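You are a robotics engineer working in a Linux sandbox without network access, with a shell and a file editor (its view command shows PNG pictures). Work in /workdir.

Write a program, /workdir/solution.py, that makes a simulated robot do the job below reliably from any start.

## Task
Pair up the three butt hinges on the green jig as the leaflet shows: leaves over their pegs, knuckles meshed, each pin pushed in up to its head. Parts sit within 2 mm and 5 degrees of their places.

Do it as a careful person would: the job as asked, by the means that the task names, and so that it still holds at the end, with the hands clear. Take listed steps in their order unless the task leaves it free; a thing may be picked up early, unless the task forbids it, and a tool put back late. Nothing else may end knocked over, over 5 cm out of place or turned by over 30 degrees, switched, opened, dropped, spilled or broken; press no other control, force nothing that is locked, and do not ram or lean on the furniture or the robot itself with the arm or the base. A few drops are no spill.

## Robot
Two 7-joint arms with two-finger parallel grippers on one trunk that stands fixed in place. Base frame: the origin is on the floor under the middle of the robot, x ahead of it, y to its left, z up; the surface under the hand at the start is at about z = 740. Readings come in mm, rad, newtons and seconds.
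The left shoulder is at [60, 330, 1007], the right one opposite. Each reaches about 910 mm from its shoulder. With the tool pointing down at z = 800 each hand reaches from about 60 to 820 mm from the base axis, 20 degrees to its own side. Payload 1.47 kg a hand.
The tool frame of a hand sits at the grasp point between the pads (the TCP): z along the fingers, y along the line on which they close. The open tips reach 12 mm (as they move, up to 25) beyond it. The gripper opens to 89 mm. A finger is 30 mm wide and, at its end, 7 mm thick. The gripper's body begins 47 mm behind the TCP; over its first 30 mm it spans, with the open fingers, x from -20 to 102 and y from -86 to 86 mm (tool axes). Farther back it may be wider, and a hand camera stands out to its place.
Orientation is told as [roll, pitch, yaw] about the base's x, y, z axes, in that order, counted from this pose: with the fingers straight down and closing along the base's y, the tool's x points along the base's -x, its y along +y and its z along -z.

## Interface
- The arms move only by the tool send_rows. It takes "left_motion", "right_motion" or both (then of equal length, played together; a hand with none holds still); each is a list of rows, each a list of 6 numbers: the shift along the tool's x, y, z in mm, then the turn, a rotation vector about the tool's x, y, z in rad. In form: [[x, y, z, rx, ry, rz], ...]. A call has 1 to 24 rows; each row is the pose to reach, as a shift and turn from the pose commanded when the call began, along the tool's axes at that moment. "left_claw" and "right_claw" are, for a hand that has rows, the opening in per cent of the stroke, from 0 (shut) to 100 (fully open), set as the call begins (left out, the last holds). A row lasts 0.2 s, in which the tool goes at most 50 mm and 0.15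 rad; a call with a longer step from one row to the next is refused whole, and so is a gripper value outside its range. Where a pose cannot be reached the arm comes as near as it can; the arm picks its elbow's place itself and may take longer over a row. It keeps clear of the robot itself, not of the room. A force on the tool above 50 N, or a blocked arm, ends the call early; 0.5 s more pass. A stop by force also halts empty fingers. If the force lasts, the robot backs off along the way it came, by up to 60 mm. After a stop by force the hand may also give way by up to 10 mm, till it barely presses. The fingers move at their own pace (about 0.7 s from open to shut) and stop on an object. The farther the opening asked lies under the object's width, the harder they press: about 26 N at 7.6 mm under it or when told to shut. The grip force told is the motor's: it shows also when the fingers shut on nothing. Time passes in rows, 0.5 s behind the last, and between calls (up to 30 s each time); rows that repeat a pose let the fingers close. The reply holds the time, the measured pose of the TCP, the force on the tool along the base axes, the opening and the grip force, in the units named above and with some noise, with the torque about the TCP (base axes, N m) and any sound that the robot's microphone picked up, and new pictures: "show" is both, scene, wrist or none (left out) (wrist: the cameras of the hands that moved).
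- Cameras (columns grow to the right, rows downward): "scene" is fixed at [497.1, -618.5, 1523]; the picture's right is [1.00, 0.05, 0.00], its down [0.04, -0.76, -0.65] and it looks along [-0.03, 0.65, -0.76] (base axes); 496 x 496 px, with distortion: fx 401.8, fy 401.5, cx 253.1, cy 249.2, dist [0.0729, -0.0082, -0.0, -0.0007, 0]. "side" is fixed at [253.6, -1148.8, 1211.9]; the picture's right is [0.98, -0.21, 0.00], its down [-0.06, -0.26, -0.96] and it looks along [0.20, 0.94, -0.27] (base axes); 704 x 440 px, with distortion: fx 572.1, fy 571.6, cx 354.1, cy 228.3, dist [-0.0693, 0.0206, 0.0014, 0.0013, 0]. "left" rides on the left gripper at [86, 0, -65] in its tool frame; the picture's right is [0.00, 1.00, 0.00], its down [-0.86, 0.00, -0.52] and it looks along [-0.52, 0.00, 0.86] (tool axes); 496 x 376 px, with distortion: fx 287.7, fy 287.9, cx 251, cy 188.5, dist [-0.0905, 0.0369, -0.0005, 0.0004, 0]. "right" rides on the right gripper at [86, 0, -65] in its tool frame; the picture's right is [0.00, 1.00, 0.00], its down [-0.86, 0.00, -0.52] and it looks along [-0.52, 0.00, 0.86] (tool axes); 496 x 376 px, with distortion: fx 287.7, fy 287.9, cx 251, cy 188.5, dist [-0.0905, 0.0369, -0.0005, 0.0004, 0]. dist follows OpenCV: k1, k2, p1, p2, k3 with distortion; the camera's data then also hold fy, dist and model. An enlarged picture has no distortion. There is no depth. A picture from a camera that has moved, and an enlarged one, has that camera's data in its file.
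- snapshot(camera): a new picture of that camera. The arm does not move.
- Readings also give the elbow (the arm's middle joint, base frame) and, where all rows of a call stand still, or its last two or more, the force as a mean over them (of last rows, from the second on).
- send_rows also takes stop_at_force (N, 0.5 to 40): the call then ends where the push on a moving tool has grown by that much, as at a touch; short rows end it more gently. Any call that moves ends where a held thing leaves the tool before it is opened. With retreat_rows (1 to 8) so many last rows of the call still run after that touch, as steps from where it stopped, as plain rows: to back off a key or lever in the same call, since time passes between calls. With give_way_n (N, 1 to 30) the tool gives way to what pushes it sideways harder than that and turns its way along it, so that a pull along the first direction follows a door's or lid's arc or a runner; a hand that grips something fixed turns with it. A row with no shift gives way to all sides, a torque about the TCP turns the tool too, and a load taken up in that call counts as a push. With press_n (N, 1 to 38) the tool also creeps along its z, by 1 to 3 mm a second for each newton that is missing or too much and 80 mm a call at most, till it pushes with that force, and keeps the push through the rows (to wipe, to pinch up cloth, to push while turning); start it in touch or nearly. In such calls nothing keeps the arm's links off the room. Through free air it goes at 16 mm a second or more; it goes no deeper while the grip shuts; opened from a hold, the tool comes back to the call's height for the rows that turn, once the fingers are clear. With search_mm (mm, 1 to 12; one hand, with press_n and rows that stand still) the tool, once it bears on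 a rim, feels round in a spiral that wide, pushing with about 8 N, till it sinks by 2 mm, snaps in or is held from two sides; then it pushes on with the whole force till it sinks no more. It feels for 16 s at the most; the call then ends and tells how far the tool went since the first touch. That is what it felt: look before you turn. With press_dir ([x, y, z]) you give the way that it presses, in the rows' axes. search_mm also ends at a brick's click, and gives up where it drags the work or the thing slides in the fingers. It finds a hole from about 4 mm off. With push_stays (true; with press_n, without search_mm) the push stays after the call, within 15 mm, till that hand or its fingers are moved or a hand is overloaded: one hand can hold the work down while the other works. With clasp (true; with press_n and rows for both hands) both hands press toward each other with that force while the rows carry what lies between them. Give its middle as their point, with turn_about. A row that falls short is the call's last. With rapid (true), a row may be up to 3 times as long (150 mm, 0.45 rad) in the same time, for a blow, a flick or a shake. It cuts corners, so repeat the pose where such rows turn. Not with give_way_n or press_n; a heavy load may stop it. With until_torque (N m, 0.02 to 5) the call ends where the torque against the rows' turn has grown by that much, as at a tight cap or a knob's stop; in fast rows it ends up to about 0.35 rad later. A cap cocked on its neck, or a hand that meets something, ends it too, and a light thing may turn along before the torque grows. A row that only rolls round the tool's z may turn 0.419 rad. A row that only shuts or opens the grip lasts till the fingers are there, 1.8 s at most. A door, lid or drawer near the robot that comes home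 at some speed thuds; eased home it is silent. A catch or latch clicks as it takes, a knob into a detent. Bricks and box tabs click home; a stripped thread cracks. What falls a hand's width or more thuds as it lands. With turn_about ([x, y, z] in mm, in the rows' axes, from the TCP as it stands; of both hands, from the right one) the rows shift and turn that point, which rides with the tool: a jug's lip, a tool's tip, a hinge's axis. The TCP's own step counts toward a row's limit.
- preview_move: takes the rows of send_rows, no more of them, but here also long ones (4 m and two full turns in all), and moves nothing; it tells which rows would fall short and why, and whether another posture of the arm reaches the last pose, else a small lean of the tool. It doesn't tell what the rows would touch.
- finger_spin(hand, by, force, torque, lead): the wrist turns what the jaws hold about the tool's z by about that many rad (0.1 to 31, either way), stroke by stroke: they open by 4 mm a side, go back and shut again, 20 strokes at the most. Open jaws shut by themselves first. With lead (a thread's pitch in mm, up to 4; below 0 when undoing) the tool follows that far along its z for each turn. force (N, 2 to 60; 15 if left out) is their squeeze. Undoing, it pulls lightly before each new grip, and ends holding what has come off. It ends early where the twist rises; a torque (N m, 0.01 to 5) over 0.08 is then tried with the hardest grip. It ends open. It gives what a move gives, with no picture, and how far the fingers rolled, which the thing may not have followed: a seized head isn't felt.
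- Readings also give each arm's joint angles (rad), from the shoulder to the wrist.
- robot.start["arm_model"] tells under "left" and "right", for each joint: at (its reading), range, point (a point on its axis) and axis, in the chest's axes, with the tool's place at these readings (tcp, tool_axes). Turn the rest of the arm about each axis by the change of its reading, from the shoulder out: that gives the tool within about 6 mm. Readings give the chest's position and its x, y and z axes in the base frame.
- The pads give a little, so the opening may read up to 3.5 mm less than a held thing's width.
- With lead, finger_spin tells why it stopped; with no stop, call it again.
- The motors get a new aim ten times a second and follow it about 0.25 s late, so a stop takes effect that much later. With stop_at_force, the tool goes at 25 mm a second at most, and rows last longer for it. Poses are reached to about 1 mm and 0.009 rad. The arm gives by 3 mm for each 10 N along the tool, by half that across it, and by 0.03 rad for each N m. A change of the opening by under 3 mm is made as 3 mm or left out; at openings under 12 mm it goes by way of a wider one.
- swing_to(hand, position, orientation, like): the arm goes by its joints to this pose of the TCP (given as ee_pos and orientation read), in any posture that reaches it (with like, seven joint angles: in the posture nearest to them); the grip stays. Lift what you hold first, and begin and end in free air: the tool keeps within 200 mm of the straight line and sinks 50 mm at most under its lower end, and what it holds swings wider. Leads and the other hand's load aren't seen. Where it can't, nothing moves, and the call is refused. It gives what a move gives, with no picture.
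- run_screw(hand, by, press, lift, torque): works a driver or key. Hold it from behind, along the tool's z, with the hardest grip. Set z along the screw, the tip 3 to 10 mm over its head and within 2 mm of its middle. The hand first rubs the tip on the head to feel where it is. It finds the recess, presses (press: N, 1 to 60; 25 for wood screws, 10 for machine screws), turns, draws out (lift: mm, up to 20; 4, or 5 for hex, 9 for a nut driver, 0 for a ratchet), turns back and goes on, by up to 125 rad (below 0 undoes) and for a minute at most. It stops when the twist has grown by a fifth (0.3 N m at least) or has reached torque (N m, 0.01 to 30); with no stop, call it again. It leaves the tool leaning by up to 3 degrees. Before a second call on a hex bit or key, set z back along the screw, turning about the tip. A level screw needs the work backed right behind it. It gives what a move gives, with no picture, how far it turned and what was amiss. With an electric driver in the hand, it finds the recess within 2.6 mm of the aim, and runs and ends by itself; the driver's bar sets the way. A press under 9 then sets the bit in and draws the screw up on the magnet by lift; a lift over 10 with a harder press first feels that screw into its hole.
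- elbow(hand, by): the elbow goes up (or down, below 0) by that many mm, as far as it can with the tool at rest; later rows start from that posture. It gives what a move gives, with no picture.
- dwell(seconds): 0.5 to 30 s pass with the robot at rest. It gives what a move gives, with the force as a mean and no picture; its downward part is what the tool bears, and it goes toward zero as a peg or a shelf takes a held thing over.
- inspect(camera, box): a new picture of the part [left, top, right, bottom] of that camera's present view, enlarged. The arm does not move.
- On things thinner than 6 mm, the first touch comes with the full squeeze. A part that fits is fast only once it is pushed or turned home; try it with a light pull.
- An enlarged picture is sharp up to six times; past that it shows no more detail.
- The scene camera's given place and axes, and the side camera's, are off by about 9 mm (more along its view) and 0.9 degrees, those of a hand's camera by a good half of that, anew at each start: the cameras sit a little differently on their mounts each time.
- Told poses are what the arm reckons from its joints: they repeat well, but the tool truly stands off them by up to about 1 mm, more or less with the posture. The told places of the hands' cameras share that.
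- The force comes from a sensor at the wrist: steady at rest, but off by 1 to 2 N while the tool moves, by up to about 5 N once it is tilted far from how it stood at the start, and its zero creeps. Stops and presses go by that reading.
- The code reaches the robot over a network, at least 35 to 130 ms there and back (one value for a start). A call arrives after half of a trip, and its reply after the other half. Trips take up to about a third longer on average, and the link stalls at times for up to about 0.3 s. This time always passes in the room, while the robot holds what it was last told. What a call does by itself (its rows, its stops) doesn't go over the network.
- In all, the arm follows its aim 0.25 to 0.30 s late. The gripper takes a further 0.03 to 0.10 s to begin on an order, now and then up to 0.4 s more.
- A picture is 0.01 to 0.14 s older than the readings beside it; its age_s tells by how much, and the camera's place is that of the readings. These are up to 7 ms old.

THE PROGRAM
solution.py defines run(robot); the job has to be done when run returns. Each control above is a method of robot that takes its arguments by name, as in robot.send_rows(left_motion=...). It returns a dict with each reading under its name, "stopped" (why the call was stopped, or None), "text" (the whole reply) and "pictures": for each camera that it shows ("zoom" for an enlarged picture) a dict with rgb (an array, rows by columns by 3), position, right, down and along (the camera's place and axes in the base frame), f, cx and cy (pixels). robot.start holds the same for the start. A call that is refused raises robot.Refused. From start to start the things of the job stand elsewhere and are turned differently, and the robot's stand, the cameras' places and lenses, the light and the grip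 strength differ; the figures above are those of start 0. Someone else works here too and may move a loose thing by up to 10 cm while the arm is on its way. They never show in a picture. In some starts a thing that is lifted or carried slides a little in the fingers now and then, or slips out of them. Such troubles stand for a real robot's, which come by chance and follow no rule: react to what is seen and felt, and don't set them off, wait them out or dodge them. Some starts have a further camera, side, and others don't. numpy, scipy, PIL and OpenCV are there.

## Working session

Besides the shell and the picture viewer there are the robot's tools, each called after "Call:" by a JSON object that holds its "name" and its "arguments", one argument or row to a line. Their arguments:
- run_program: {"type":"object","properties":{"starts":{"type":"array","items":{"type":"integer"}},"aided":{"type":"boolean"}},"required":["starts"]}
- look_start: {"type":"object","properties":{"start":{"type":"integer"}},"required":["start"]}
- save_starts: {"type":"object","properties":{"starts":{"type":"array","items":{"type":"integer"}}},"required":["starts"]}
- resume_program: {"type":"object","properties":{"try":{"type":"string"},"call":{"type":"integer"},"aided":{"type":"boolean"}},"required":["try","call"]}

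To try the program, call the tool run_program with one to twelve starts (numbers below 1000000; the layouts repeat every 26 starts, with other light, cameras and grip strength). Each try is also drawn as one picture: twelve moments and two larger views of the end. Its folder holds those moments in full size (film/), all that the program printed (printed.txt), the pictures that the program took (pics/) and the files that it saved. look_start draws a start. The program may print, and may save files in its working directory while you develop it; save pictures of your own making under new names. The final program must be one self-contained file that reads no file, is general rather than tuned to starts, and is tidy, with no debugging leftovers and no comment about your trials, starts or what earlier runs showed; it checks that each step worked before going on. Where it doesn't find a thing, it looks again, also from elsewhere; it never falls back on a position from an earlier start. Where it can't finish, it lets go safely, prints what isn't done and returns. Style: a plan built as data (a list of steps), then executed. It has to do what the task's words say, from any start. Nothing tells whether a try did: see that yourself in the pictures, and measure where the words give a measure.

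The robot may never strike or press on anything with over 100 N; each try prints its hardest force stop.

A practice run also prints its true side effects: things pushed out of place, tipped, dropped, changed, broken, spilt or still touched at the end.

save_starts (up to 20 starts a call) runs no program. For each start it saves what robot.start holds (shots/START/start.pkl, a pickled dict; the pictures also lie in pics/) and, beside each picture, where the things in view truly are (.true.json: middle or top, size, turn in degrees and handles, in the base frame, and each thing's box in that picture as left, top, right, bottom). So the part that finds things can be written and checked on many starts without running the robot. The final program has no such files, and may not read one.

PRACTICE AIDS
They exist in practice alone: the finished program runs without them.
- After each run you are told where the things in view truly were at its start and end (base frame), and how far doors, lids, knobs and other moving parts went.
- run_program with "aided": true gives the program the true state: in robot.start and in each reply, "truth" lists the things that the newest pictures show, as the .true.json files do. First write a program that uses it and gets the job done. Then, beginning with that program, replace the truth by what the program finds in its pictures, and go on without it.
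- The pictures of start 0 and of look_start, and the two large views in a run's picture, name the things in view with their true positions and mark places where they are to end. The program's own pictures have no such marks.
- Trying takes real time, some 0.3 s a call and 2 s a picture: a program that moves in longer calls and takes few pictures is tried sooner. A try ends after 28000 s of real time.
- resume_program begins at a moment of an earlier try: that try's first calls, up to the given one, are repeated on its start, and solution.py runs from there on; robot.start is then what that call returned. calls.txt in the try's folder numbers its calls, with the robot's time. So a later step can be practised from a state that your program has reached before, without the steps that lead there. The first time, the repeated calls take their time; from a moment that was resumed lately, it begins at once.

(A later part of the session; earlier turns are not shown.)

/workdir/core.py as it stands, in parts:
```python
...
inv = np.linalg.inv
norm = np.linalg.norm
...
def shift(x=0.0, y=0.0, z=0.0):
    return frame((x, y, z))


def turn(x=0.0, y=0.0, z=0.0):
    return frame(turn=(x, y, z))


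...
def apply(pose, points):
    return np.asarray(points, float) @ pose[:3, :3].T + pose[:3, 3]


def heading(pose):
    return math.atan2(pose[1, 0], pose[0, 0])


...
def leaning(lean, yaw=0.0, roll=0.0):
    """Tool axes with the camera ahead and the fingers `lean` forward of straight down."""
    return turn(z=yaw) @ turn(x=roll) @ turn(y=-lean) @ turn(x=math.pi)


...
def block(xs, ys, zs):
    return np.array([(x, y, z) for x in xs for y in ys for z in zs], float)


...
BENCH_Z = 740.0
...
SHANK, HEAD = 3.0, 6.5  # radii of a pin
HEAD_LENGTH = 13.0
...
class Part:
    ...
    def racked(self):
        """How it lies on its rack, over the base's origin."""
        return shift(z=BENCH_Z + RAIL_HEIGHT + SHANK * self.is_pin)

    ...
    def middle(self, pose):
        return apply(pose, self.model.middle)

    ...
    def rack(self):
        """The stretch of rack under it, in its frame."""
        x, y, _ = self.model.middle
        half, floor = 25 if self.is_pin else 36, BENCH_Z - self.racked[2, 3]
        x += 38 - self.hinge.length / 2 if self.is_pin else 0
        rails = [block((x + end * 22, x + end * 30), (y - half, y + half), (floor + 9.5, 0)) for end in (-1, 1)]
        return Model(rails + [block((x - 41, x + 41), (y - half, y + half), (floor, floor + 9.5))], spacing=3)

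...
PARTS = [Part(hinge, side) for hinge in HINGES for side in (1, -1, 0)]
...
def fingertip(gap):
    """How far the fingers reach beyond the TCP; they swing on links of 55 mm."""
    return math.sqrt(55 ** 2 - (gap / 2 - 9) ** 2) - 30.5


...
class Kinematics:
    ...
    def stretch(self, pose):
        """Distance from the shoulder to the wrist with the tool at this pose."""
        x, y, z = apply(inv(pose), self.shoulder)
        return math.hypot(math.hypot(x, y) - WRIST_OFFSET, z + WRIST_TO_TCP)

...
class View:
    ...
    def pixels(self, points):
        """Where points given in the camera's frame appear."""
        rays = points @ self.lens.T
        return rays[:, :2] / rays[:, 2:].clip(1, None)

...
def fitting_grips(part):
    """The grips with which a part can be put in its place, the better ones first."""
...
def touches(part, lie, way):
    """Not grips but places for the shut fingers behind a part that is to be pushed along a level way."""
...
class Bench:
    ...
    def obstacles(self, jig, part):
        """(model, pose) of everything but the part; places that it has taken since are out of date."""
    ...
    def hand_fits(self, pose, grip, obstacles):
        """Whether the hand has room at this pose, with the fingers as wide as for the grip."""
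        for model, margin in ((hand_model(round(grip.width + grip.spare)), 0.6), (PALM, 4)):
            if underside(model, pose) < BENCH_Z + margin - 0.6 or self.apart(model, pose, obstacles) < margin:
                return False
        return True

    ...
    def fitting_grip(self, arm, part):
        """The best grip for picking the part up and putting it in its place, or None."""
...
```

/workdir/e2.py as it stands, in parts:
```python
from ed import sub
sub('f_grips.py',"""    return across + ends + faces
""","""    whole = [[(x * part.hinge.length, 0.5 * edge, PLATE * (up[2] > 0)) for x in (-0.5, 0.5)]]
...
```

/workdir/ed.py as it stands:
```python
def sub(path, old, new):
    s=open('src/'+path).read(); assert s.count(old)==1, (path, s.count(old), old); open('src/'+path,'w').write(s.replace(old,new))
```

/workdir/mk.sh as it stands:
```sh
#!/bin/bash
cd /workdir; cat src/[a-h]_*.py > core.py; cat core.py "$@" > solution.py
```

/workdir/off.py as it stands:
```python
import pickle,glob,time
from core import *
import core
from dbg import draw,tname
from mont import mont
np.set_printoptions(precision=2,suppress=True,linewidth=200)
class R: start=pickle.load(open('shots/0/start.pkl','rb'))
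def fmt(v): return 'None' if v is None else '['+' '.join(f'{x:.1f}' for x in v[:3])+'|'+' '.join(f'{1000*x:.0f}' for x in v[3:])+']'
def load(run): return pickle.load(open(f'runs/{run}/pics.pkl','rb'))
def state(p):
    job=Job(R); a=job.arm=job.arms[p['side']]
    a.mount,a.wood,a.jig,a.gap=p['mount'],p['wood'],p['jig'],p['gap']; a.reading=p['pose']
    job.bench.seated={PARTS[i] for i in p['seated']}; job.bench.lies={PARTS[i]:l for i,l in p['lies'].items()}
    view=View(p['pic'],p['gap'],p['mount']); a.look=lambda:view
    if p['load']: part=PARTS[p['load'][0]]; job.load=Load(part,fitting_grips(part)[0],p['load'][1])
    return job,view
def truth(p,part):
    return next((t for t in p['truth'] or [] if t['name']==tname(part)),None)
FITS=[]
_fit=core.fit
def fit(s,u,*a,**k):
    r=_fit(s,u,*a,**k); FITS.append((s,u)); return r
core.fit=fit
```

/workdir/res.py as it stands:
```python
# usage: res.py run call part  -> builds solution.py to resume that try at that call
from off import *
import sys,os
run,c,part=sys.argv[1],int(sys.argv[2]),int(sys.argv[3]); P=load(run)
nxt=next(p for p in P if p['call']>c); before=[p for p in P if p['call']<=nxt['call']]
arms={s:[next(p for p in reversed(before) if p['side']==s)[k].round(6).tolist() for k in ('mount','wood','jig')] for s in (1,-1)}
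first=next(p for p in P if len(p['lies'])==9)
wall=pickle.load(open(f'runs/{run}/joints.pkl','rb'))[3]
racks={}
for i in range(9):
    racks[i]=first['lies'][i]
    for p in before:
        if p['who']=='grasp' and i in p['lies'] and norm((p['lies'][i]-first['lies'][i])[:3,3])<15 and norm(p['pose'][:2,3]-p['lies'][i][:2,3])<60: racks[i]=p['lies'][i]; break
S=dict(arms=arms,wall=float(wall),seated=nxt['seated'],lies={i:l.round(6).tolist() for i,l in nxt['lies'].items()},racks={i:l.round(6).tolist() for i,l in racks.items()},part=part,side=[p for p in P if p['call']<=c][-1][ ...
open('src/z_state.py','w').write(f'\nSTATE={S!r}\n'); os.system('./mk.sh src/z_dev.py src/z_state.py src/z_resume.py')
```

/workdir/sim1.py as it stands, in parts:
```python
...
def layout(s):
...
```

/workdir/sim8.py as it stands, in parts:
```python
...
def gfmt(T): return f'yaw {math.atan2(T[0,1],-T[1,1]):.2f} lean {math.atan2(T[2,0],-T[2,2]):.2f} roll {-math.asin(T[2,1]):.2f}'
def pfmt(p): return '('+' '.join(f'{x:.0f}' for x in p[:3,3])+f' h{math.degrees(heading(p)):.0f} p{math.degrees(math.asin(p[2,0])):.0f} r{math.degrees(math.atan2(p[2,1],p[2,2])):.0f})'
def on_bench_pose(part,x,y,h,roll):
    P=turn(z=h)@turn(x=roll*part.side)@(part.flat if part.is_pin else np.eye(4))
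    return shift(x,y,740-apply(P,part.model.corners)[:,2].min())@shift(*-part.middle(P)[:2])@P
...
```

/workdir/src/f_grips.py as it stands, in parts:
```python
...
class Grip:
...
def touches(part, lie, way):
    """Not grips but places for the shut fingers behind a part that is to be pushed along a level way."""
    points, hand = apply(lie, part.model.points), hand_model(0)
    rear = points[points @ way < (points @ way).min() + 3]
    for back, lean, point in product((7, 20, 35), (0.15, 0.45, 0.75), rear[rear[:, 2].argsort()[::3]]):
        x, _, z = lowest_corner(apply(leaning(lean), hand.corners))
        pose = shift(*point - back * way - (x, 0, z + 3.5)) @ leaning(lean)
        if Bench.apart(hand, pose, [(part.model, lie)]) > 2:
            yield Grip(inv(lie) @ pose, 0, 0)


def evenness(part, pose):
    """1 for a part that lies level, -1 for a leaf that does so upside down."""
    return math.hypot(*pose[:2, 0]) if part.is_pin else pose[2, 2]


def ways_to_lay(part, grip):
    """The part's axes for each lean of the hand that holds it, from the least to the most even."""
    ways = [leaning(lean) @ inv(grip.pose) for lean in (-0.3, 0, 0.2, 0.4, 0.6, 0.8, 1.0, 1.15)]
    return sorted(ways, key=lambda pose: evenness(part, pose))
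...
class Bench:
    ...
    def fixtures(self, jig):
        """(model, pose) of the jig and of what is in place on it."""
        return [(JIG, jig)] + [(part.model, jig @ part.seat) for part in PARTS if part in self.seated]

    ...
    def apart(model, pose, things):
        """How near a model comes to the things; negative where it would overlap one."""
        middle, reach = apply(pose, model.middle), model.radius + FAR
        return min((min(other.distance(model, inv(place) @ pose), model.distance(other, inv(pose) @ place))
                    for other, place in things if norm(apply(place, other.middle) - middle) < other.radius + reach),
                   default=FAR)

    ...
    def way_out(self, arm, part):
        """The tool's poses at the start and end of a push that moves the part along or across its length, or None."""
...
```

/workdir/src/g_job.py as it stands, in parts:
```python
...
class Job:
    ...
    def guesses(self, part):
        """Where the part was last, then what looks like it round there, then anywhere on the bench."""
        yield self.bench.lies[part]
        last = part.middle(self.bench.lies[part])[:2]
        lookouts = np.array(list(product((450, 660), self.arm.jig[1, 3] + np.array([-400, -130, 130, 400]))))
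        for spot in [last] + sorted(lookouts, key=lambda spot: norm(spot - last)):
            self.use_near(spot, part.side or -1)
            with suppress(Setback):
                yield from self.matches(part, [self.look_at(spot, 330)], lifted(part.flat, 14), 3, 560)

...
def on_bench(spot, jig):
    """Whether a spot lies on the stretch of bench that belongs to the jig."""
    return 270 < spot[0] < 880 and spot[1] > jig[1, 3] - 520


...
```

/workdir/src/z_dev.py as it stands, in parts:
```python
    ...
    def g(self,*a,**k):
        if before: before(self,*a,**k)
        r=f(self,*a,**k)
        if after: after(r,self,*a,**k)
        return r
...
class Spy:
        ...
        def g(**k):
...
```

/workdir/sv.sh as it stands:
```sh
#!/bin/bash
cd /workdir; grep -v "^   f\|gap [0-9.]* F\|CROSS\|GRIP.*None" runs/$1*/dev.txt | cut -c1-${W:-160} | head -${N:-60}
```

View /workdir/v/s62.png

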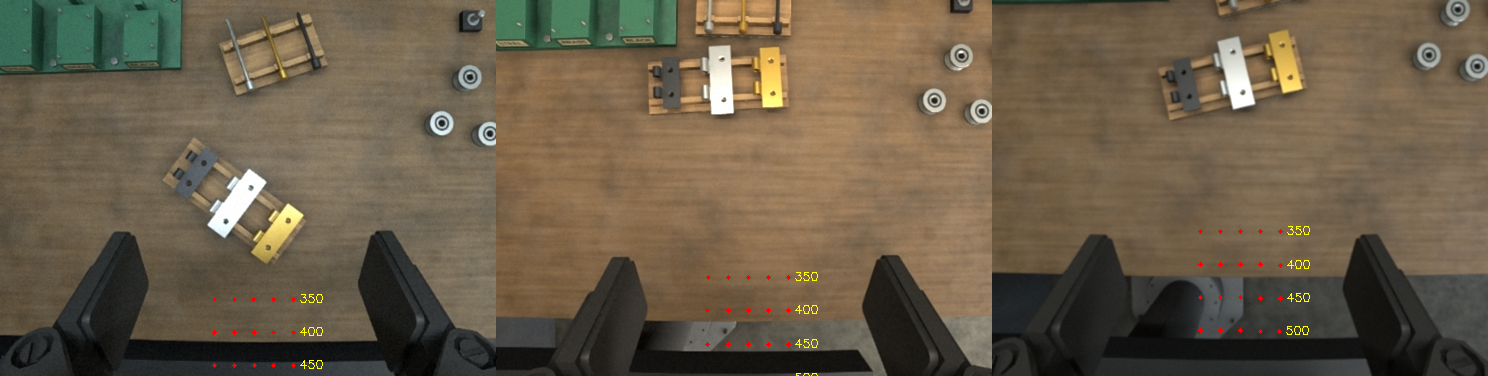

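```bash
cd /workdir && python3 - <<'E'
from ed import sub
sub('g_job.py','''    return 270 < spot[0] < 880 and spot[1] > jig[1, 3] - 520''','''    return jig[0, 3] - 415 < spot[0] < 880 and spot[1] > jig[1, 3] - 520''')
sub('g_job.py','''np.array(list(product((450, 660), self.arm.jig[1, 3] + np.array([-400, -130, 130, 400]))))''','''self.arm.jig[:2, 3] + list(product((-240, 0), (-400, -130, 130, 400)))''')
sub('f_grips.py','''            yield Grip(inv(lie) @ pose, 0, 0)
''','''            yield Grip(inv(lie) @ pose, 0, 0)
    if part.is_pin and abs(along := way @ lie[:3, 0]) > 0.8:
        yield from hooks(toward_head=along < 0)


def hooks(toward_head):
    """Places for the shut fingers, turned broadside, from which they catch a pin by its head to push it lengthwise."""
    x, off_axis = (18, SHANK + 0.6) if toward_head else (-HEAD_LENGTH - 14, -1)
    for lean, aside, yaw in product((0.2, 0, -0.2, 0.45, -0.45), (0, 11, -11), (math.pi / 2, -math.pi / 2)):
        yield Grip(shift(x) @ leaning(lean, yaw) @ shift(aside, 0, -off_axis - fingertip(0)), 0, 0)
''')
E
./mk.sh; cat > t58.py <<'E'
# pins that have rolled against something: is there a way on?
from sim8 import *
rng=np.random.default_rng(int(sys.argv[1]))
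for n in range(int(sys.argv[2])):
    s=int(rng.integers(13)); job=layout(s); b=job.bench; k=int(rng.choice([2,5,8])); part=PARTS[k]
    b.seated=set(PARTS[:k]); jig=job.arms[1].jig
    a,c=part.middle(b.racks[part]),part.middle(jig@part.seat)-(100,0,0)
    others=b.fixtures(jig)+[(q.rack,l) for q,l in b.racks.items()]
    hs=[heading(b.racks[PARTS[1]]),heading(b.racks[PARTS[2]]),0]
    while True:
        p=a+(c-a)*rng.uniform(0,1)+np.r_[rng.normal(0,45,2),0]
        h=rng.choice(hs)+rng.choice([0,0,0,0,math.pi,math.pi/2,-math.pi/2])+rng.normal(0,0.05)
        P=on_bench_pose(part,p[0],p[1],h,0)
        if -0.3<b.apart(part.model,P,others)<0.7: break
    b.lies[part]=P; o=f'{s} {str(part)[:11]} {pfmt(P)}: '; t=time.time()
    for rnd in range(6):
        for choice,side in product((b.fitting_grip,b.righting_grip),(-1,1)):
            arm=job.arms[side]
            if g:=choice(arm,part): break
        if g: o+=choice.__name__[:3]; break
        for side in (-1,1):
            if w:=b.way_out(job.arms[side],part): break
        if not w: o+='NO WAY'; break
        d=(w[1]-w[0])[:3,3]; o+=f'push{side}({d[0]:.0f},{d[1]:.0f}; {gfmt(w[0])}) '
        b.lies[part]=shift(*d*0.8)@b.lies[part]
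    print(o,f'{time.time()-t:.0f}s',flush=True)
E
export OMP_NUM_THREADS=1 OPENBLAS_NUM_THREADS=1; (timeout 500 python3 t58.py 1 40 > t58a.log &  timeout 500 python3 t58.py 2 40 > t58b.log; wait); cat t58?.log | wc -l; grep -h "push\|NO " t58?.log | cut -c1-230
```

```text
80
8 brass pin (778 -216 746 h15 p-2 r0): NO WAY 4s
2 black pin (637 -300 746 h-81 p-3 r0): push-1(-8,54; yaw 0.15 lean 0.20 roll 0.05) push-1(-8,54; yaw 0.15 lean 0.20 roll 0.05) fit 12s
9 steel pin (693 -291 746 h98 p-2 r0): push-1(-8,54; yaw 0.14 lean 0.20 roll -0.04) push-1(-8,54; yaw 0.14 lean 0.20 roll -0.04) rig 21s
0 steel pin (648 -127 746 h2 p-2 r0): NO WAY 7s
8 black pin (733 -233 746 h-177 p-3 r0): NO WAY 9s
3 black pin (749 -262 746 h98 p-3 r0): push-1(-7,55; yaw -0.00 lean 0.15 roll -0.00) push-1(-7,55; yaw -0.00 lean 0.15 roll -0.00) rig 10s
0 black pin (644 -291 746 h-1 p-3 r0): push-1(-55,1; yaw 1.55 lean 0.20 roll 0.05) fit 5s
0 steel pin (623 -119 746 h-10 p-2 r0): push-1(-54,10; yaw 1.39 lean 0.20 roll 0.03) fit 7s
6 black pin (651 -380 746 h3 p-3 r0): push-1(-55,-3; yaw -0.00 lean 0.75 roll -0.00) fit 4s
1 black pin (685 -230 746 h-94 p-3 r0): push-1(-3,-55; yaw -0.00 lean 0.75 roll -0.00) push-1(-3,-55; yaw -0.00 lean 0.75 roll -0.00) rig 14s
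10 brass pin (525 -242 746 h77 p-2 r0): push-1(-13,-54; yaw -0.00 lean 0.15 roll -0.00) push-1(-13,-54; yaw -0.00 lean 0.15 roll -0.00) fit 12s
8 brass pin (730 -228 746 h-162 p-2 r0): push-1(-52,-17; yaw -0.00 lean 0.75 roll -0.00) rig 6s
8 black pin (728 -402 746 h14 p-3 r0): NO WAY 7s
3 black pin (740 -168 746 h-88 p-3 r0): push-1(-2,55; yaw 0.03 lean 0.20 roll 0.05) rig 4s
5 brass pin (717 -144 746 h4 p-2 r0): NO WAY 6s
10 black pin (677 -167 746 h-174 p-3 r0): push-1(-55,-6; yaw -0.00 lean 0.15 roll -0.00) rig 6s
2 steel pin (605 62 746 h101 p-2 r0): NO WAY 13s
7 black pin (655 15 746 h-85 p-3 r0): push-1(-5,55; yaw 0.09 lean 0.20 roll 0.05) push-1(-5,55; yaw 0.09 lean 0.20 roll 0.05) push-1(-5,55; yaw 0.09 lean 0.20 roll 0.05) push-1(-5,55; yaw 0.09 lean 0.45 roll 0.05) rig 46s
```

```bash
cd /workdir && cat > t59.py <<'E'
from sim8 import *
for s,k,x,y,h in ((8,5,778,-216,15),(0,2,648,-127,2),(8,8,733,-233,-177),(8,8,728,-402,14),(5,5,717,-144,4),(2,2,605,62,101)):
    job=layout(s); b=job.bench; part=PARTS[k]; b.seated=set(PARTS[:k]); jig=job.arms[1].jig
    P=shift(x,y,0)@turn(z=math.radians(h))@part.flat; b.lies[part]=P; arm=job.arms[-1]
    obs=b.obstacles(jig,part)
    print('#',s,part,x,y,h,'jig',jig[:2,3],'near',[(pfmt(o[1]),round(b.apart(part.model,P,[o]),1)) for o in obs if b.apart(part.model,P,[o])<25])
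    ways=[turn(z=heading(P)+q*math.pi/2)[:3,0] for q in range(4)]
    for way in sorted(ways,key=itemgetter(0)):
        lies=[shift(*way*l)@P for l in (0,55,18,36)]
        free=min(b.apart(part.model,p,obs) for p in lies)
        T=list(touches(part,P,way)); F=[g for g in T if all(b.hand_fits(l@g.pose,g,obs) for l in lies)]
        print('   ',way,f'free {free:.1f} n {len(T)} first {sum(b.hand_fits(P@g.pose,g,obs) for g in T)} fit {len(F)}',[(round(arm.kinematics.stretch(P@g.pose))) for g in F][:8])
E
python3 t59.py
```

```text
# 8 brass pin 778 -216 15 jig [664.00 -60.00] near [('(664 -60 740 h0 p0 r0)', np.float64(0.5)), ('(664 -60 740 h0 p0 r0)', np.float64(-7.6)), ('(691 -271 765 h7 p0 r0)', np.float64(11.2))]
    [-0.97 -0.26  0.00] free -7.6 n 188 first 1 fit 0 []
    [-0.26  0.97  0.00] free -7.6 n 245 first 125 fit 0 []
    [ 0.26 -0.97  0.00] free -8.2 n 226 first 0 fit 0 []
    [ 0.97  0.26  0.00] free -12.0 n 230 first 37 fit 0 []
# 0 steel pin 648 -127 2 jig [ 614.00   40.00] near [('(614 40 740 h0 p0 r0)', np.float64(11.0)), ('(614 40 740 h0 p0 r0)', np.float64(11.1)), ('(647 -159 765 h-4 p0 r0)', np.float64(-0.3))]
    [-1.00 -0.03  0.00] free -0.3 n 195 first 4 fit 0 []
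    [-0.03  1.00  0.00] free -5.0 n 246 first 0 fit 0 []
    [ 0.03 -1.00  0.00] free -4.7 n 246 first 0 fit 0 []
    [ 1.00  0.03  0.00] free -7.1 n 234 first 158 fit 0 []
# 8 black pin 733 -233 -177 jig [664.00 -60.00] near [('(664 -60 740 h0 p0 r0)', np.float64(16.3)), ('(691 -271 765 h7 p0 r0)', np.float64(0.6))]
    [-1.00 -0.05 -0.00] free 0.6 n 349 first 114 fit 0 []
    [-0.05  1.00  0.00] free -5.0 n 246 first 0 fit 0 []
    [ 0.05 -1.00 -0.00] free -4.7 n 243 first 0 fit 0 []
    [ 1.00  0.05  0.00] free -0.3 n 147 first 60 fit 0 []
# 8 black pin 728 -402 14 jig [664.00 -60.00] near [('(704 -371 765 h7 p0 r0)', np.float64(-0.5))]
    [-0.97 -0.24  0.00] free -0.5 n 191 first 76 fit 4 [649, 629, 629, 649]
    [-0.24  0.97  0.00] free -4.7 n 245 first 198 fit 0 []
    [ 0.24 -0.97  0.00] free -0.5 n 227 first 0 fit 0 []
    [ 0.97  0.24  0.00] free -3.4 n 230 first 143 fit 14 [528, 528, 526, 526, 528, 529, 526, 528]
# 5 brass pin 717 -144 4 jig [ 714.00   40.00] near [('(711 -176 765 h0 p0 r0)', np.float64(-0.3))]
    [-1.00 -0.07  0.00] free -0.3 n 195 first 57 fit 14 [634, 632, 633, 634, 634, 634, 634, 632]
    [-0.07  1.00  0.00] free -5.0 n 246 first 0 fit 0 []
    [ 0.07 -1.00  0.00] free -4.7 n 244 first 96 fit 0 []
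    [ 1.00  0.07  0.00] free -0.3 n 233 first 162 fit 4 [608, 594, 594, 608]
# 2 steel pin 605 62 101 jig [614.00 -10.00] near [('(614 -10 740 h0 p0 r0)', np.float64(0.6)), ('(664 88 774 h0 p0 r0)', np.float64(24.8)), ('(664 88 774 h0 p0 r0)', np.float64(20.6)), ('(541 59 762 h21 p0 r0)', np.float64(11.6))]
    [-0.98 -0.19  0.00] free -4.7 n 264 first 0 fit 0 []
    [-0.19  0.98  0.00] free 0.6 n 318 first 0 fit 0 []
    [ 0.19 -0.98  0.00] free -5.0 n 174 first 61 fit 24 [552, 553, 552, 551, 551, 597, 596, 596]
    [ 0.98  0.19  0.00] free -5.0 n 181 first 0 fit 0 []
```

```bash
cd /workdir && python3 res.py 062_start13 439 5
```

```text
(no output)
```

Call:
{"name": "resume_program", "arguments": {
  "try": "062_start13",
  "call": 439,
  "aided": true
}}

```text
start 13: the program ran to its end; ended at 893 s after 68 calls; force stops 0; side effects: none; picture: runs/063_start13/film.png
truly, at the start (base frame, mm): steel three-knuckle leaf middle [544.0, 240.0, 768.0], turned 115.0 degrees; steel two-knuckle leaf middle [415.0, -191.0, 768.0], turned -127.0 degrees; steel button-head pin middle [625.0, -200.0, 765.0], turned -71.0 degrees; brass three-knuckle leaf middle [484.0, 371.0, 768.0], turned 115.0 degrees; brass two-knuckle leaf middle [372.0, -248.0, 768.0], turned -127.0 degrees; brass button-head pin middle [635.0, -249.0, 765.0], turned -71.0 degrees; black three-knuckle leaf middle [514.0, 305.0, 768.0], turned 115.0 degrees; black two-knuckle leaf middle [458.0, -133.0, 768.0], turned -127.0 degrees; black button-head pin middle [646.0, -298.0, 765.0], turned -71.0 degrees; parts board middle [415.0, -191.0, 751.0], turned -127.0 degrees; pin cradle middle [633.0, -249.0, 752.0], turned -71.0 degrees; parts board middle [514.0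, 305.0, 751.0], turned -65.0 degrees; grooved roller middle [529.0, -500.0, 748.0], turned -90.0 degrees
truly, at the end (base frame, mm): steel three-knuckle leaf middle [664.0, 154.0, 780.0], turned 90.0 degrees; steel two-knuckle leaf middle [664.0, 122.0, 780.0], turned -90.0 degrees; steel button-head pin middle [658.0, 138.0, 780.0], turned -90.0 degrees; brass three-knuckle leaf middle [658.0, 54.0, 780.0], turned 90.0 degrees; brass two-knuckle leaf middle [658.0, 25.0, 780.0], turned -90.0 degrees; brass button-head pin middle [652.0, 40.0, 780.0], turned -90.0 degrees; black three-knuckle leaf middle [514.0, 305.0, 768.0], turned 115.0 degrees; black two-knuckle leaf middle [458.0, -133.0, 768.0], turned -127.0 degrees; black button-head pin middle [646.0, -299.0, 765.0], turned -71.0 degrees; parts board middle [415.0, -191.0, 751.0], turned -127.0 degrees; parts board middle [514.0, 305.0, 751.0], turned -65.0 degrees; grooved roller middle [529.0, -500.0, 748.0], turned -90.0 degrees; pin cradle middle [634.0, -250.0, 752.0], turned -71.0 degrees; grooved roller middle [514.0, -575.0, 748.0], turned -90.0 degrees; grooved roller middle [599.0, -545.0, 748.0], turned -90.0 degrees
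All three hinges are paired up.
```

```bash
cd /workdir && W=200 N=24 ./sv.sh 063; python3 res.py 062_start17 668 8
```

```text
== resume call 0 t None
== push the brass pin in up to its head call 2 t None
  RECOG c8 brass pin q 1.03 v2 (578 -180 747 h14 p-2 r0) truth-est [ 1.   0.1 -0.8] yaw -0 tilt 11
  RECOG c14 brass pin q 0.96 v4 (578 -180 748 h14 p-2 r0) truth-est [ 0.9  0.  -1.2] yaw -0 tilt 11
  GRIP way_out right ('(593 -160 770 h-75 p11 r178)', '(539 -173 770 h-75 p11 r178)')
   c17 push_clear r [ 592.8 -159.4  770.9] err [0.1 0.3 0.5|1 2 -6] F [0.2, 0.1, 1.9] gap 0.0  
   TRUTH c18 brass button-head pin [615.0, -171.0, 745.0] -76.0 -> [570.0, -183.0, 745.0] -77.0 tilt 11
   c18 push_clear r [ 540.3 -173.2  771.2] err [0.9 -0.0 0.8|1 -1 0] F [2.2, 0.7, 3.4] gap 0.0  
  RECOG c25 brass pin q 1.02 v2 (533 -192 747 h14 p-2 r0) truth-est [ 0.3  0.3 -0.1] yaw -1 tilt 11
  RECOG c31 brass pin q 0.98 v4 (533 -192 747 h14 p-2 r-0) truth-est [ 0.3  0.3 -0.4] yaw -1 tilt 11
  GRIP right fitting_grip yaw 0.24 lean 0.71 roll -0.00 width 13 spare 10 ease 1.00
   c36 grasp r [ 520.7 -194.2  770. ] err [-0.3 0.8 -0.0|-0 -2 -2] F [0.7, 1.1, -0.6] gap 23.1  
   JIG c42 [-0.3 -0.2  0.2] sup 0.79 tries 1 
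   JIG c43 [-0.2  0.  -0.2] sup 0.68 tries 1 
  HELD c43 [-0.4 0.8 0.2|-0 -11 16] sups 85 79 70 truth-est [ 0.6 -0.4 -1. ] yaw -0 tilt 10 
   JIG c45 [-0.  -0.3  0.3] sup 0.72 tries 1 
  HELD c46 [-0.0 -0.0 -0.7|-1 4 -0] sups 97 90 88 truth-est [0.7 0.  0.3] yaw -1 tilt 10 
   c47 enter_pin r [522.2  40.6 803.5] err [0.6 0.6 0.0|-4 -2 -5] F [0.5, 1.1, -1.0] gap 12.8  
   c48 enter_pin r [590.7  39.5 803.4] err [0.1 -0.4 -0.6|5 0 2] F [0.4, 1.1, -1.7] gap 12.8  
   JIG c55 [ 0.1 -0.1 -0. ] sup 0.77 tries 1 
  SEAT c55 brass three-knuckle leaf [0.2 -0.1 -0.4|1 3 3] truth-est [ 0.1  0.  -0.4] yaw 0 tilt 0
   JIG c55 [-0. -0.  0.] sup 0.76 tries 1 
  SEAT c55 brass two-knuckle leaf [0.1 -0.1 -0.7|-22 9 -0] truth-est [ 0.1  0.1 -0.4] yaw 0 tilt 0
   JIG c55 [-0. -0.  0.] sup 0.78 tries 1 
```

Call:
{"name": "resume_program", "arguments": {
  "try": "062_start17",
  "call": 668,
  "aided": true
}}

```text
start 17: the program ran to its end; ended at 1378 s after 121 calls; force stops 0; side effects: none; picture: runs/064_start17/film.png
truly, at the start (base frame, mm): steel three-knuckle leaf middle [664.0, 249.0, 768.0], turned 118.0 degrees; steel two-knuckle leaf middle [603.0, -224.0, 768.0], turned -87.0 degrees; steel button-head pin middle [730.0, -213.0, 765.0], turned -91.0 degrees; brass three-knuckle leaf middle [597.0, 376.0, 768.0], turned 118.0 degrees; brass two-knuckle leaf middle [606.0, -296.0, 768.0], turned -87.0 degrees; brass button-head pin middle [723.0, -263.0, 765.0], turned -91.0 degrees; black three-knuckle leaf middle [631.0, 312.0, 768.0], turned 118.0 degrees; black two-knuckle leaf middle [599.0, -152.0, 768.0], turned -87.0 degrees; black button-head pin middle [715.0, -313.0, 765.0], turned -91.0 degrees; grooved roller middle [564.0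, -625.0, 748.0], turned -90.0 degrees; grooved roller middle [569.0, -700.0, 748.0], turned -90.0 degrees; grooved roller middle [579.0, -550.0, 748.0], turned -90.0 degrees; brass wire guide middle [559.0, -785.0, 756.0], turned -90.0 degrees
truly, at the end (base frame, mm): steel three-knuckle leaf middle [714.0, 104.0, 780.0], turned 90.0 degrees; steel two-knuckle leaf middle [714.0, 72.0, 780.0], turned -90.0 degrees; steel button-head pin middle [708.0, 88.0, 780.0], turned -90.0 degrees; brass three-knuckle leaf middle [708.0, 4.0, 780.0], turned 90.0 degrees; brass two-knuckle leaf middle [708.0, -25.0, 780.0], turned -90.0 degrees; brass button-head pin middle [701.0, -10.0, 780.0], turned -90.0 degrees; black three-knuckle leaf middle [702.0, -95.0, 780.0], turned 90.0 degrees; black two-knuckle leaf middle [702.0, -121.0, 780.0], turned -90.0 degrees; black button-head pin middle [610.0, -113.0, 745.0], turned -94.0 degrees; parts board middle [631.0, 312.0, 751.0], turned -62.0 degrees; parts board middle [603.0, -224.0, 751.0], turned -87.0 degrees; grooved roller middle [579.0, -550.0, 748.0], turned -90.0 degrees; grooved roller middle [564.0, -625.0, 748.0], turned -90.0 degrees
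Could not push the black pin in up to its head: the fingers met something.
Could not push the black pin in up to its head: there is no room to grip it.
Could not push the black pin in up to its head: there is no room to grip it.
Could not push the black pin in up to its head: there is no room to grip it.
Could not push the black pin in up to its head: there is no room to grip it.
Could not push the black pin in up to its head: the fingers met something.
Could not push the black pin in up to its head: the fingers met something.
Could not push the black pin in up to its head: there is no room to grip it.
Not done: push the black pin in up to its head
```

```bash
cd /workdir && W=200 N=24 ./sv.sh 064; python3 res.py 062_start23 466 6
```

```text
== resume call 0 t None
== push the black pin in up to its head call 2 t None
  RECOG c8 black pin q 0.78 v2 (578 -112 746 h-1 p-3 r-0) truth-est [ 0.9 -0.8  0. ] yaw -3 tilt 49
  RECOG c14 black pin q 0.79 v4 (578 -112 747 h-1 p-3 r0) truth-est [ 0.9 -0.8 -0.3] yaw -3 tilt 49
  GRIP right fitting_grip yaw -0.01 lean 0.70 roll -0.00 width 13 spare 10 ease 1.00
   c19 grasp r [ 565.7 -111.6  791. ] err [-0.2 0.6 21.2|-3 1 -1] F [-1.3, -0.9, 0.4] gap 23.2 stopped in row 3 (right hand): the force on the tool changed by as much as was asked; the  SHORT
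SETBACK c19 push the black pin in up to its head : Setback the fingers met something 
== push the black pin in up to its head call 19 t 1126.1
  RECOG c26 black pin q 0.77 v2 (578 -112 746 h-1 p-3 r-0) truth-est [ 0.8 -0.9  0.3] yaw -3 tilt 49
  RECOG c32 black pin q 0.77 v4 (578 -112 747 h-1 p-3 r0) truth-est [ 0.9 -0.9 -0.3] yaw -3 tilt 49
SETBACK c32 push the black pin in up to its head : Setback there is no room to grip it 
== push the black pin in up to its head call 32 t 1146.5
  RECOG c38 black pin q 0.68 v2 (578 -112 746 h-1 p-3 r-0) truth-est [ 0.9 -0.9  0.8] yaw -3 tilt 49
  RECOG c45 black pin q 0.75 v4 (578 -112 747 h-0 p-3 r0) truth-est [ 1.  -1.  -0.4] yaw -4 tilt 49
SETBACK c45 push the black pin in up to its head : Setback there is no room to grip it 
== push the black pin in up to its head call 45 t 1186.5
  RECOG c51 black pin q 0.77 v2 (578 -112 746 h-1 p-3 r-0) truth-est [ 0.7 -0.9  0.1] yaw -3 tilt 49
  RECOG c57 black pin q 0.79 v4 (578 -112 747 h-1 p-3 r0) truth-est [ 0.7 -0.9 -0.3] yaw -3 tilt 49
SETBACK c57 push the black pin in up to its head : Setback there is no room to grip it 
== push the black pin in up to its head call 57 t 1226.1
  RECOG c64 black pin q 0.71 v2 (578 -112 746 h0 p-3 r0) truth-est [ 0.9 -0.6  0.7] yaw -4 tilt 49
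  RECOG c70 black pin q 0.77 v4 (578 -112 747 h-0 p-3 r-0) truth-est [ 0.8 -1.  -0.3] yaw -4 tilt 49
SETBACK c70 push the black pin in up to its head : Setback there is no room to grip it 
== push the black pin in up to its head call 70 t 1265.6
```

Call:
{"name": "resume_program", "arguments": {
  "try": "062_start23",
  "call": 466,
  "aided": true
}}

```text
start 23: the program ran to its end; ended at 882 s after 61 calls; force stops 0; side effects: none; picture: runs/065_start23/film.png
truly, at the start (base frame, mm): steel three-knuckle leaf middle [591.0, 254.0, 768.0], turned 108.0 degrees; steel two-knuckle leaf middle [505.0, -111.0, 768.0], turned -72.0 degrees; steel button-head pin middle [691.0, -219.0, 765.0], turned -67.0 degrees; brass three-knuckle leaf middle [548.0, 391.0, 768.0], turned 108.0 degrees; brass two-knuckle leaf middle [527.0, -180.0, 768.0], turned -72.0 degrees; brass button-head pin middle [705.0, -267.0, 765.0], turned -67.0 degrees; black three-knuckle leaf middle [569.0, 323.0, 768.0], turned 108.0 degrees; black two-knuckle leaf middle [483.0, -43.0, 768.0], turned -72.0 degrees; black button-head pin middle [719.0, -316.0, 765.0], turned -67.0 degrees; parts board middle [569.0, 323.0, 751.0], turned -72.0 degrees; parts board middle [505.0, -111.0, 751.0], turned -72.0 degrees; pin cradle middle [703.0, -267.0, 752.0], turned -67.0 degrees
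truly, at the end (base frame, mm): steel three-knuckle leaf middle [664.0, 154.0, 780.0], turned 90.0 degrees; steel two-knuckle leaf middle [664.0, 122.0, 780.0], turned -90.0 degrees; steel button-head pin middle [657.0, 138.0, 780.0], turned -90.0 degrees; brass three-knuckle leaf middle [658.0, 55.0, 780.0], turned 90.0 degrees; brass two-knuckle leaf middle [658.0, 25.0, 780.0], turned -90.0 degrees; brass button-head pin middle [651.0, 40.0, 780.0], turned -90.0 degrees; black three-knuckle leaf middle [652.0, -45.0, 780.0], turned 90.0 degrees; black two-knuckle leaf middle [483.0, -43.0, 768.0], turned -72.0 degrees; black button-head pin middle [719.0, -316.0, 765.0], turned -67.0 degrees; parts board middle [569.0, 323.0, 751.0], turned -72.0 degrees; parts board middle [505.0, -111.0, 751.0], turned -72.0 degrees; grooved roller middle [529.0, -500.0, 748.0], turned -90.0 degrees; grooved roller middle [514.0, -575.0, 748.0], turned -90.0 degrees; pin cradle middle [703.0, -267.0, 752.0], turned -67.0 degrees; grooved roller middle [599.0, -545.0, 748.0], turned -90.0 degrees
All three hinges are paired up.
```

```bash
cd /workdir && W=200 N=40 ./sv.sh 065
```

```text
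== resume call 0 t None
== lay the black three-knuckle leaf over its pegs call 2 t None
  RECOG c8 black three-knuckle leaf q 0.57 v2 (464 -35 761 h-162 p-0 r-0) truth-est [-213.7   73.   -21.3] yaw 4 tilt 0
  RECOG c14 black three-knuckle leaf q 0.60 v2 (464 -35 762 h-162 p-0 r0) truth-est [-213.6   73.2  -21.5] yaw 4 tilt 0
  RECOG c20 black three-knuckle leaf q 0.00 v4 False 
  RECOG c30 black three-knuckle leaf q 0.89 v2 (249 38 740 h-158 p-0 r-0) truth-est [ 0.1 -0.4  0.3] yaw 0 tilt 0
  RECOG c36 black three-knuckle leaf q 0.84 v4 (249 39 740 h-158 p0 r-3) truth-est [ 0.3 -0.2  1. ] yaw 0 tilt 0
  GRIP left fitting_grip yaw -2.76 lean 0.46 roll -0.10 width 38 spare 10 ease 1.00
   c41 grasp l [256.   23.8 769.4] err [0.1 -0.2 0.7|2 -7 1] F [-0.7, -1.7, 2.2] gap 48.4  
   JIG c48 [-0.4 -0.2  0.2] sup 0.83 tries 1 
  HELD c48 [-0.7 0.2 -4.9|70 27 -13] sups 75 37 46 truth-est [ 1.4 -0.1  1.9] yaw -0 tilt 7 SLID
   JIG c50 [-0.3  0.1 -0. ] sup 0.81 tries 1 
  HELD c50 [0.0 0.1 -0.4|37 -1 -2] sups 75 43 46 truth-est [ 1.9 -0.1  1.4] yaw 1 tilt 3 
   JIG c52 [ 0.3  0.1 -0. ] sup 0.83 tries 1 
  HELD c52 [-0.2 0.0 -0.6|13 0 0] sups 74 39 40 truth-est [ 0.9 -0.1  2.2] yaw -0 tilt 1 
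   c53 lower_leaf l [649.1 -40.4 807. ] err [-0.3 -0.2 -0.2|-5 -1 5] F [-0.1, -0.1, -0.1] gap 37.2  
   JIG c59 [ 0.2 -0.1 -0.3] sup 0.80 tries 1 
  SEAT c59 black three-knuckle leaf [0.5 -0.6 -1.5|-36 -28 -0] truth-est [0.6 0.2 0.8] yaw -0 tilt 0
END calls 61 t 882.2 cpu 38
FINAL 1.4 1.3 1.3 1.3 1.2 1.1 1.0 171.2 268.8
```

```bash
cd /workdir && cat > t60.py <<'E'
from off import *
import json
for s in (0,3,5,8):
    T=[]
    for f in glob.glob(f'shots/{s}/pics/*.true.json'):
        d=json.load(open(f)); d=d if isinstance(d,list) else d.get('things',d)
        for t in d:
            if not any(u['centre']==t['centre'] for u in T): T.append(t)
    for b in T:
        if b['name'] in('parts board','pin cradle'):
            a=math.radians(b['yaw']); F=shift(*b['centre'])@turn(z=a)
            print(s,b['name'],b['size'],[(t['name'][:11],apply(inv(F),t['centre'])[:2].round(1).tolist(),round(t['yaw']-b['yaw'])) for t in T if ('leaf' in t['name'] or 'head pin' in t['name']) and abs(apply(inv(F),t['centre'])[1])<20 and abs(apply(inv(F),t['centre'])[0])<100])
P=load('064_start17'); p=[q for q in P if q['who']=='examine'][0]; job,v=state(p)
exec(open('src/z_state.py').read())
ims=[]
for p in [q for q in P if q['who'] in('examine','confirm')][1:4]:
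    job,v=state(p); im=cv2.resize(p['pic']['rgb'][...,::-1].copy(),None,fx=3,fy=3,interpolation=cv2.INTER_CUBIC)
    P0=load('062_start17'); first=next(q for q in P0 if q['who']=='grasp' and norm(q['pose'][:2,3]-q['lies'][7][:2,3])<60 and 7 not in q['seated'])
    L=first['lies'][7]; pts=v.pixels(apply(inv(v.camera)@L,PARTS[7].rack.points))
    for q in pts: x,y=np.round((q+.5)*3-.5).astype(int); im[y:y+2,x:x+2]=(0,0,255)
    c=((pts.mean(0))*3).astype(int); ims.append(im[max(0,c[1]-220):c[1]+220,c[0]-260:c[0]+220][:400])
cv2.imwrite('v/s62.png',np.hstack(ims))
E
python3 t60.py
```

```text
0 parts board [208.0, 80.0, 22.0] [('steel two-k', [0.0, 0.0], 0), ('brass two-k', [72.1, -0.9], 0), ('black two-k', [-71.6, 0.0], 0)]
0 parts board [208.0, 80.0, 22.0] [('steel three', [72.1, -0.1], 180), ('brass three', [-71.2, 0.6], 180), ('black three', [0.0, 0.0], 180)]
0 pin cradle [144.0, 84.0, 25.0] [('steel butto', [-49.7, 8.6], 0), ('brass butto', [0.8, 3.1], 0), ('black butto', [50.4, -3.5], 0)]
3 parts board [208.0, 80.0, 22.0] [('steel three', [72.2, 0.6], 180), ('brass three', [-72.0, 0.8], 180), ('black three', [0.0, 0.0], 180)]
8 parts board [208.0, 80.0, 22.0] [('steel three', [72.0, 1.0], 180), ('brass three', [-72.0, 0.0], 180), ('black three', [0.0, 0.0], 180)]
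```

View /workdir/v/s62.png

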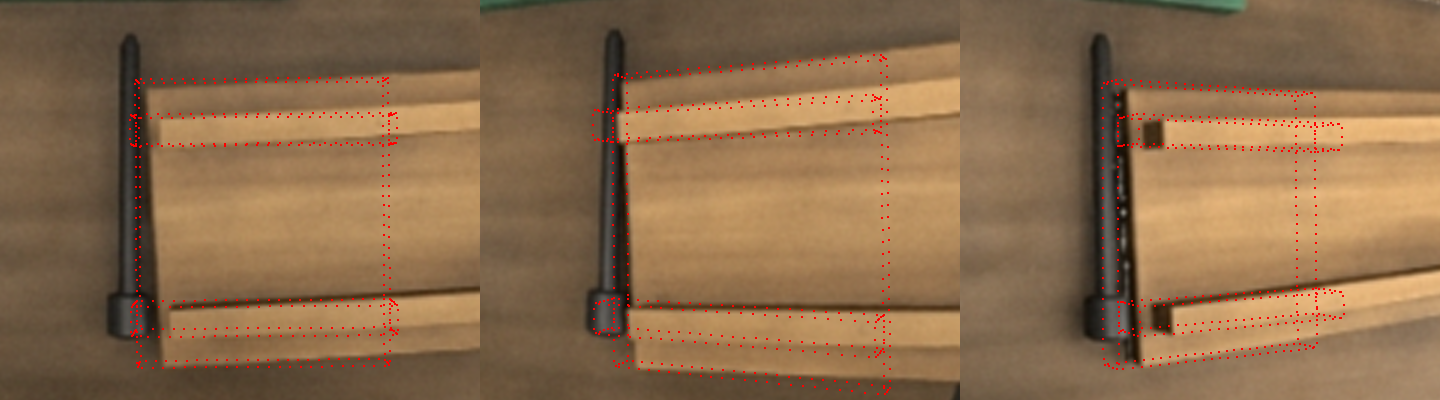

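```bash
cd /workdir && python3 - <<'E'
from ed import sub
sub('a_geometry.py','''        half, floor = 25 if self.is_pin else 36, BENCH_Z - self.racked[2, 3]
''','''        half, floor = 22 if self.is_pin else 32, BENCH_Z - self.racked[2, 3]
''')
sub('a_geometry.py','''        rails = [block((x + end * 22, x + end * 30), (y - half, y + half), (floor + 9.5, 0)) for end in (-1, 1)]
''','''        rails = [block((x + end * 22, x + end * 30), (y - half + 2, y + half - 2), (floor + 9.5, 0)) for end in (-1, 1)]
''')
sub('f_grips.py','''(0, 11, -11), (math.pi / 2, -math.pi / 2))''','''(0, 10, -10, 13, -13), (math.pi / 2, -math.pi / 2))''')
E
./mk.sh; awk 'length>120' core.py; cat > t61.py <<'E'
from sim8 import *
for s in range(13):
    job=layout(s); b=job.bench; o=[]
    for p in PARTS:
        arm=job.arms[1 if p.side>0 else -1]; g=b.fitting_grip(arm,p); o.append(None if g is None else [x is g for x in fitting_grips(p)].index(True)); b.seated.add(p)
    print(s,o)
E
python3 t61.py > t61_new.log; cp core.py core_new.py; cat old/src_058/[a-h]_*.py > core.py; python3 t61.py > t61_old.log; cp core_new.py core.py; paste t61_old.log t61_new.log;  python3 res.py 062_start17 668 8
```

```text
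0 [2, 0, 0, 0, 0, 0, 0, 1, 0]	0 [2, 0, 0, 0, 0, 0, 0, 1, 0]
1 [2, 0, 0, 1, 3, 0, 2, 0, 0]	1 [2, 0, 0, 1, 3, 0, 2, 0, 0]
2 [1, 3, 0, 3, 3, 0, 0, 3, 0]	2 [1, 3, 0, 3, 3, 0, 0, 3, 0]
3 [0, 5, 0, 0, 9, 0, 0, 0, 0]	3 [0, 5, 0, 0, 9, 0, 0, 0, 0]
4 [0, 3, 0, 3, 3, 0, 4, 3, 0]	4 [0, 3, 0, 3, 3, 0, 4, 3, 0]
5 [0, 5, 0, 9, 0, 0, 0, 0, 0]	5 [0, 5, 0, 9, 0, 0, 0, 0, 0]
6 [1, 2, 0, 0, 1, 0, 1, 2, 0]	6 [1, 2, 0, 0, 1, 0, 1, 2, 0]
7 [0, 5, 0, 3, 2, 0, 3, 1, 0]	7 [0, 5, 0, 3, 2, 0, 3, 1, 0]
8 [1, 0, 0, 0, 0, 0, 0, 0, 0]	8 [1, 0, 0, 0, 0, 0, 0, 0, 0]
9 [2, 5, 0, 2, 0, 0, 8, 0, 0]	9 [2, 5, 0, 2, 0, 0, 8, 0, 0]
10 [1, 3, 0, 3, 3, 0, 0, 2, 0]	10 [1, 3, 0, 3, 3, 0, 0, 2, 0]
11 [3, 3, 0, 0, 3, 0, 2, 3, 0]	11 [3, 3, 0, 0, 3, 0, 2, 3, 0]
12 [2, 5, 0, 2, 3, 0, 2, 2, 0]	12 [2, 5, 0, 2, 3, 0, 2, 2, 0]
```

Call:
{"name": "resume_program", "arguments": {
  "try": "062_start17",
  "call": 668,
  "aided": true
}}

```text
start 17: the program ran to its end; ended at 1220 s after 68 calls; force stops 0; side effects: none; picture: runs/066_start17/film.png
truly, at the start (base frame, mm): steel three-knuckle leaf middle [664.0, 249.0, 768.0], turned 118.0 degrees; steel two-knuckle leaf middle [603.0, -224.0, 768.0], turned -87.0 degrees; steel button-head pin middle [730.0, -213.0, 765.0], turned -91.0 degrees; brass three-knuckle leaf middle [597.0, 376.0, 768.0], turned 118.0 degrees; brass two-knuckle leaf middle [606.0, -296.0, 768.0], turned -87.0 degrees; brass button-head pin middle [723.0, -263.0, 765.0], turned -91.0 degrees; black three-knuckle leaf middle [631.0, 312.0, 768.0], turned 118.0 degrees; black two-knuckle leaf middle [599.0, -152.0, 768.0], turned -87.0 degrees; black button-head pin middle [715.0, -313.0, 765.0], turned -91.0 degrees; grooved roller middle [564.0, -625.0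, 748.0], turned -90.0 degrees; grooved roller middle [569.0, -700.0, 748.0], turned -90.0 degrees; grooved roller middle [579.0, -550.0, 748.0], turned -90.0 degrees; brass wire guide middle [559.0, -785.0, 756.0], turned -90.0 degrees
truly, at the end (base frame, mm): steel three-knuckle leaf middle [714.0, 104.0, 780.0], turned 90.0 degrees; steel two-knuckle leaf middle [714.0, 72.0, 780.0], turned -90.0 degrees; steel button-head pin middle [708.0, 88.0, 780.0], turned -90.0 degrees; brass three-knuckle leaf middle [708.0, 4.0, 780.0], turned 90.0 degrees; brass two-knuckle leaf middle [708.0, -25.0, 780.0], turned -90.0 degrees; brass button-head pin middle [701.0, -10.0, 780.0], turned -90.0 degrees; black three-knuckle leaf middle [702.0, -95.0, 780.0], turned 90.0 degrees; black two-knuckle leaf middle [702.0, -121.0, 780.0], turned -90.0 degrees; black button-head pin middle [695.0, -108.0, 780.0], turned -90.0 degrees; parts board middle [631.0, 312.0, 751.0], turned -62.0 degrees; parts board middle [603.0, -224.0, 751.0], turned -87.0 degrees; grooved roller middle [579.0, -550.0, 748.0], turned -90.0 degrees; grooved roller middle [564.0, -625.0, 748.0], turned -90.0 degrees
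All three hinges are paired up.
```

```bash
cd /workdir && W=200 N=24 ./sv.sh 066
```

```text
== resume call 0 t None
== push the black pin in up to its head call 2 t None
  RECOG c8 black pin q 0.74 v2 (578 -112 746 h-1 p-3 r-0) truth-est [ 0.9 -0.9  0.1] yaw -3 tilt 49
  RECOG c14 black pin q 0.78 v4 (578 -112 747 h-1 p-3 r0) truth-est [ 0.9 -0.9 -0.4] yaw -3 tilt 49
  GRIP way_out right ('(598 -97 771 h-90 p11 r177)', '(543 -96 771 h-90 p11 r177)')
   c17 push_clear r [598.2 -97.  770.9] err [0.6 -0.3 0.2|-1 2 -0] F [-0.4, -0.5, 0.0] gap 0.0  
   TRUTH c18 black button-head pin [610.0, -113.0, 745.0] -94.0 -> [566.0, -113.0, 745.0] -93.0 tilt 56
   c18 push_clear r [543.1 -95.6 770.8] err [0.5 0.5 0.1|-1 2 -0] F [-0.1, -0.2, 0.0] gap 0.0  
  RECOG c25 black pin q 1.00 v2 (535 -113 745 h2 p-3 r-0) truth-est [ 0.4 -0.5  1. ] yaw -5 tilt 56
  RECOG c31 black pin q 0.88 v4 (535 -113 746 h2 p-3 r0) truth-est [ 0.4 -0.5  0.5] yaw -5 tilt 56
  GRIP right fitting_grip yaw 0.03 lean 0.70 roll -0.00 width 13 spare 10 ease 1.00
   c36 grasp r [ 523.  -113.6  769.8] err [0.4 0.2 -0.5|-2 -2 4] F [-0.7, -0.6, -0.2] gap 23.2  
   JIG c42 [ 0.1 -0.2  0.3] sup 0.85 tries 1 
   JIG c43 [ 0.1  0.  -0.3] sup 0.72 tries 1 
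  HELD c43 [0.0 0.2 -0.4|-5 -11 -1] sups 83 73 72 truth-est [-0.1 -0.2 -0.5] yaw 0 tilt 57 
   JIG c45 [ 0.1  0.1 -0.1] sup 0.72 tries 1 
  HELD c46 [0.1 -0.0 0.3|2 14 1] sups 92 87 84 truth-est [ 0.4 -0.3 -0. ] yaw -1 tilt 56 
   c47 enter_pin r [ 583.4 -108.3  801.6] err [-0.1 -0.4 -0.9|-2 -2 0] F [-0.9, -0.3, -0.4] gap 12.9  
   c48 enter_pin r [ 640.3 -107.7  803.5] err [-0.2 0.2 0.9|2 6 -3] F [-1.0, -1.4, -1.5] gap 12.9  
   JIG c55 [-0.1  0.3 -0.3] sup 0.85 tries 1 
  SEAT c55 black three-knuckle leaf [0.4 -0.4 -0.7|-19 -10 1] truth-est [ 0.5 -0.6  0.5] yaw -0 tilt 0
   JIG c55 [-0.1 -0.2  0.3] sup 0.84 tries 1 
  SEAT c55 black two-knuckle leaf [0.3 0.1 -1.1|-15 -1 -1] truth-est [ 0.5 -0.4  0.3] yaw -0 tilt 0
   JIG c55 [ 0.1  0.1 -0.2] sup 0.82 tries 1 
```

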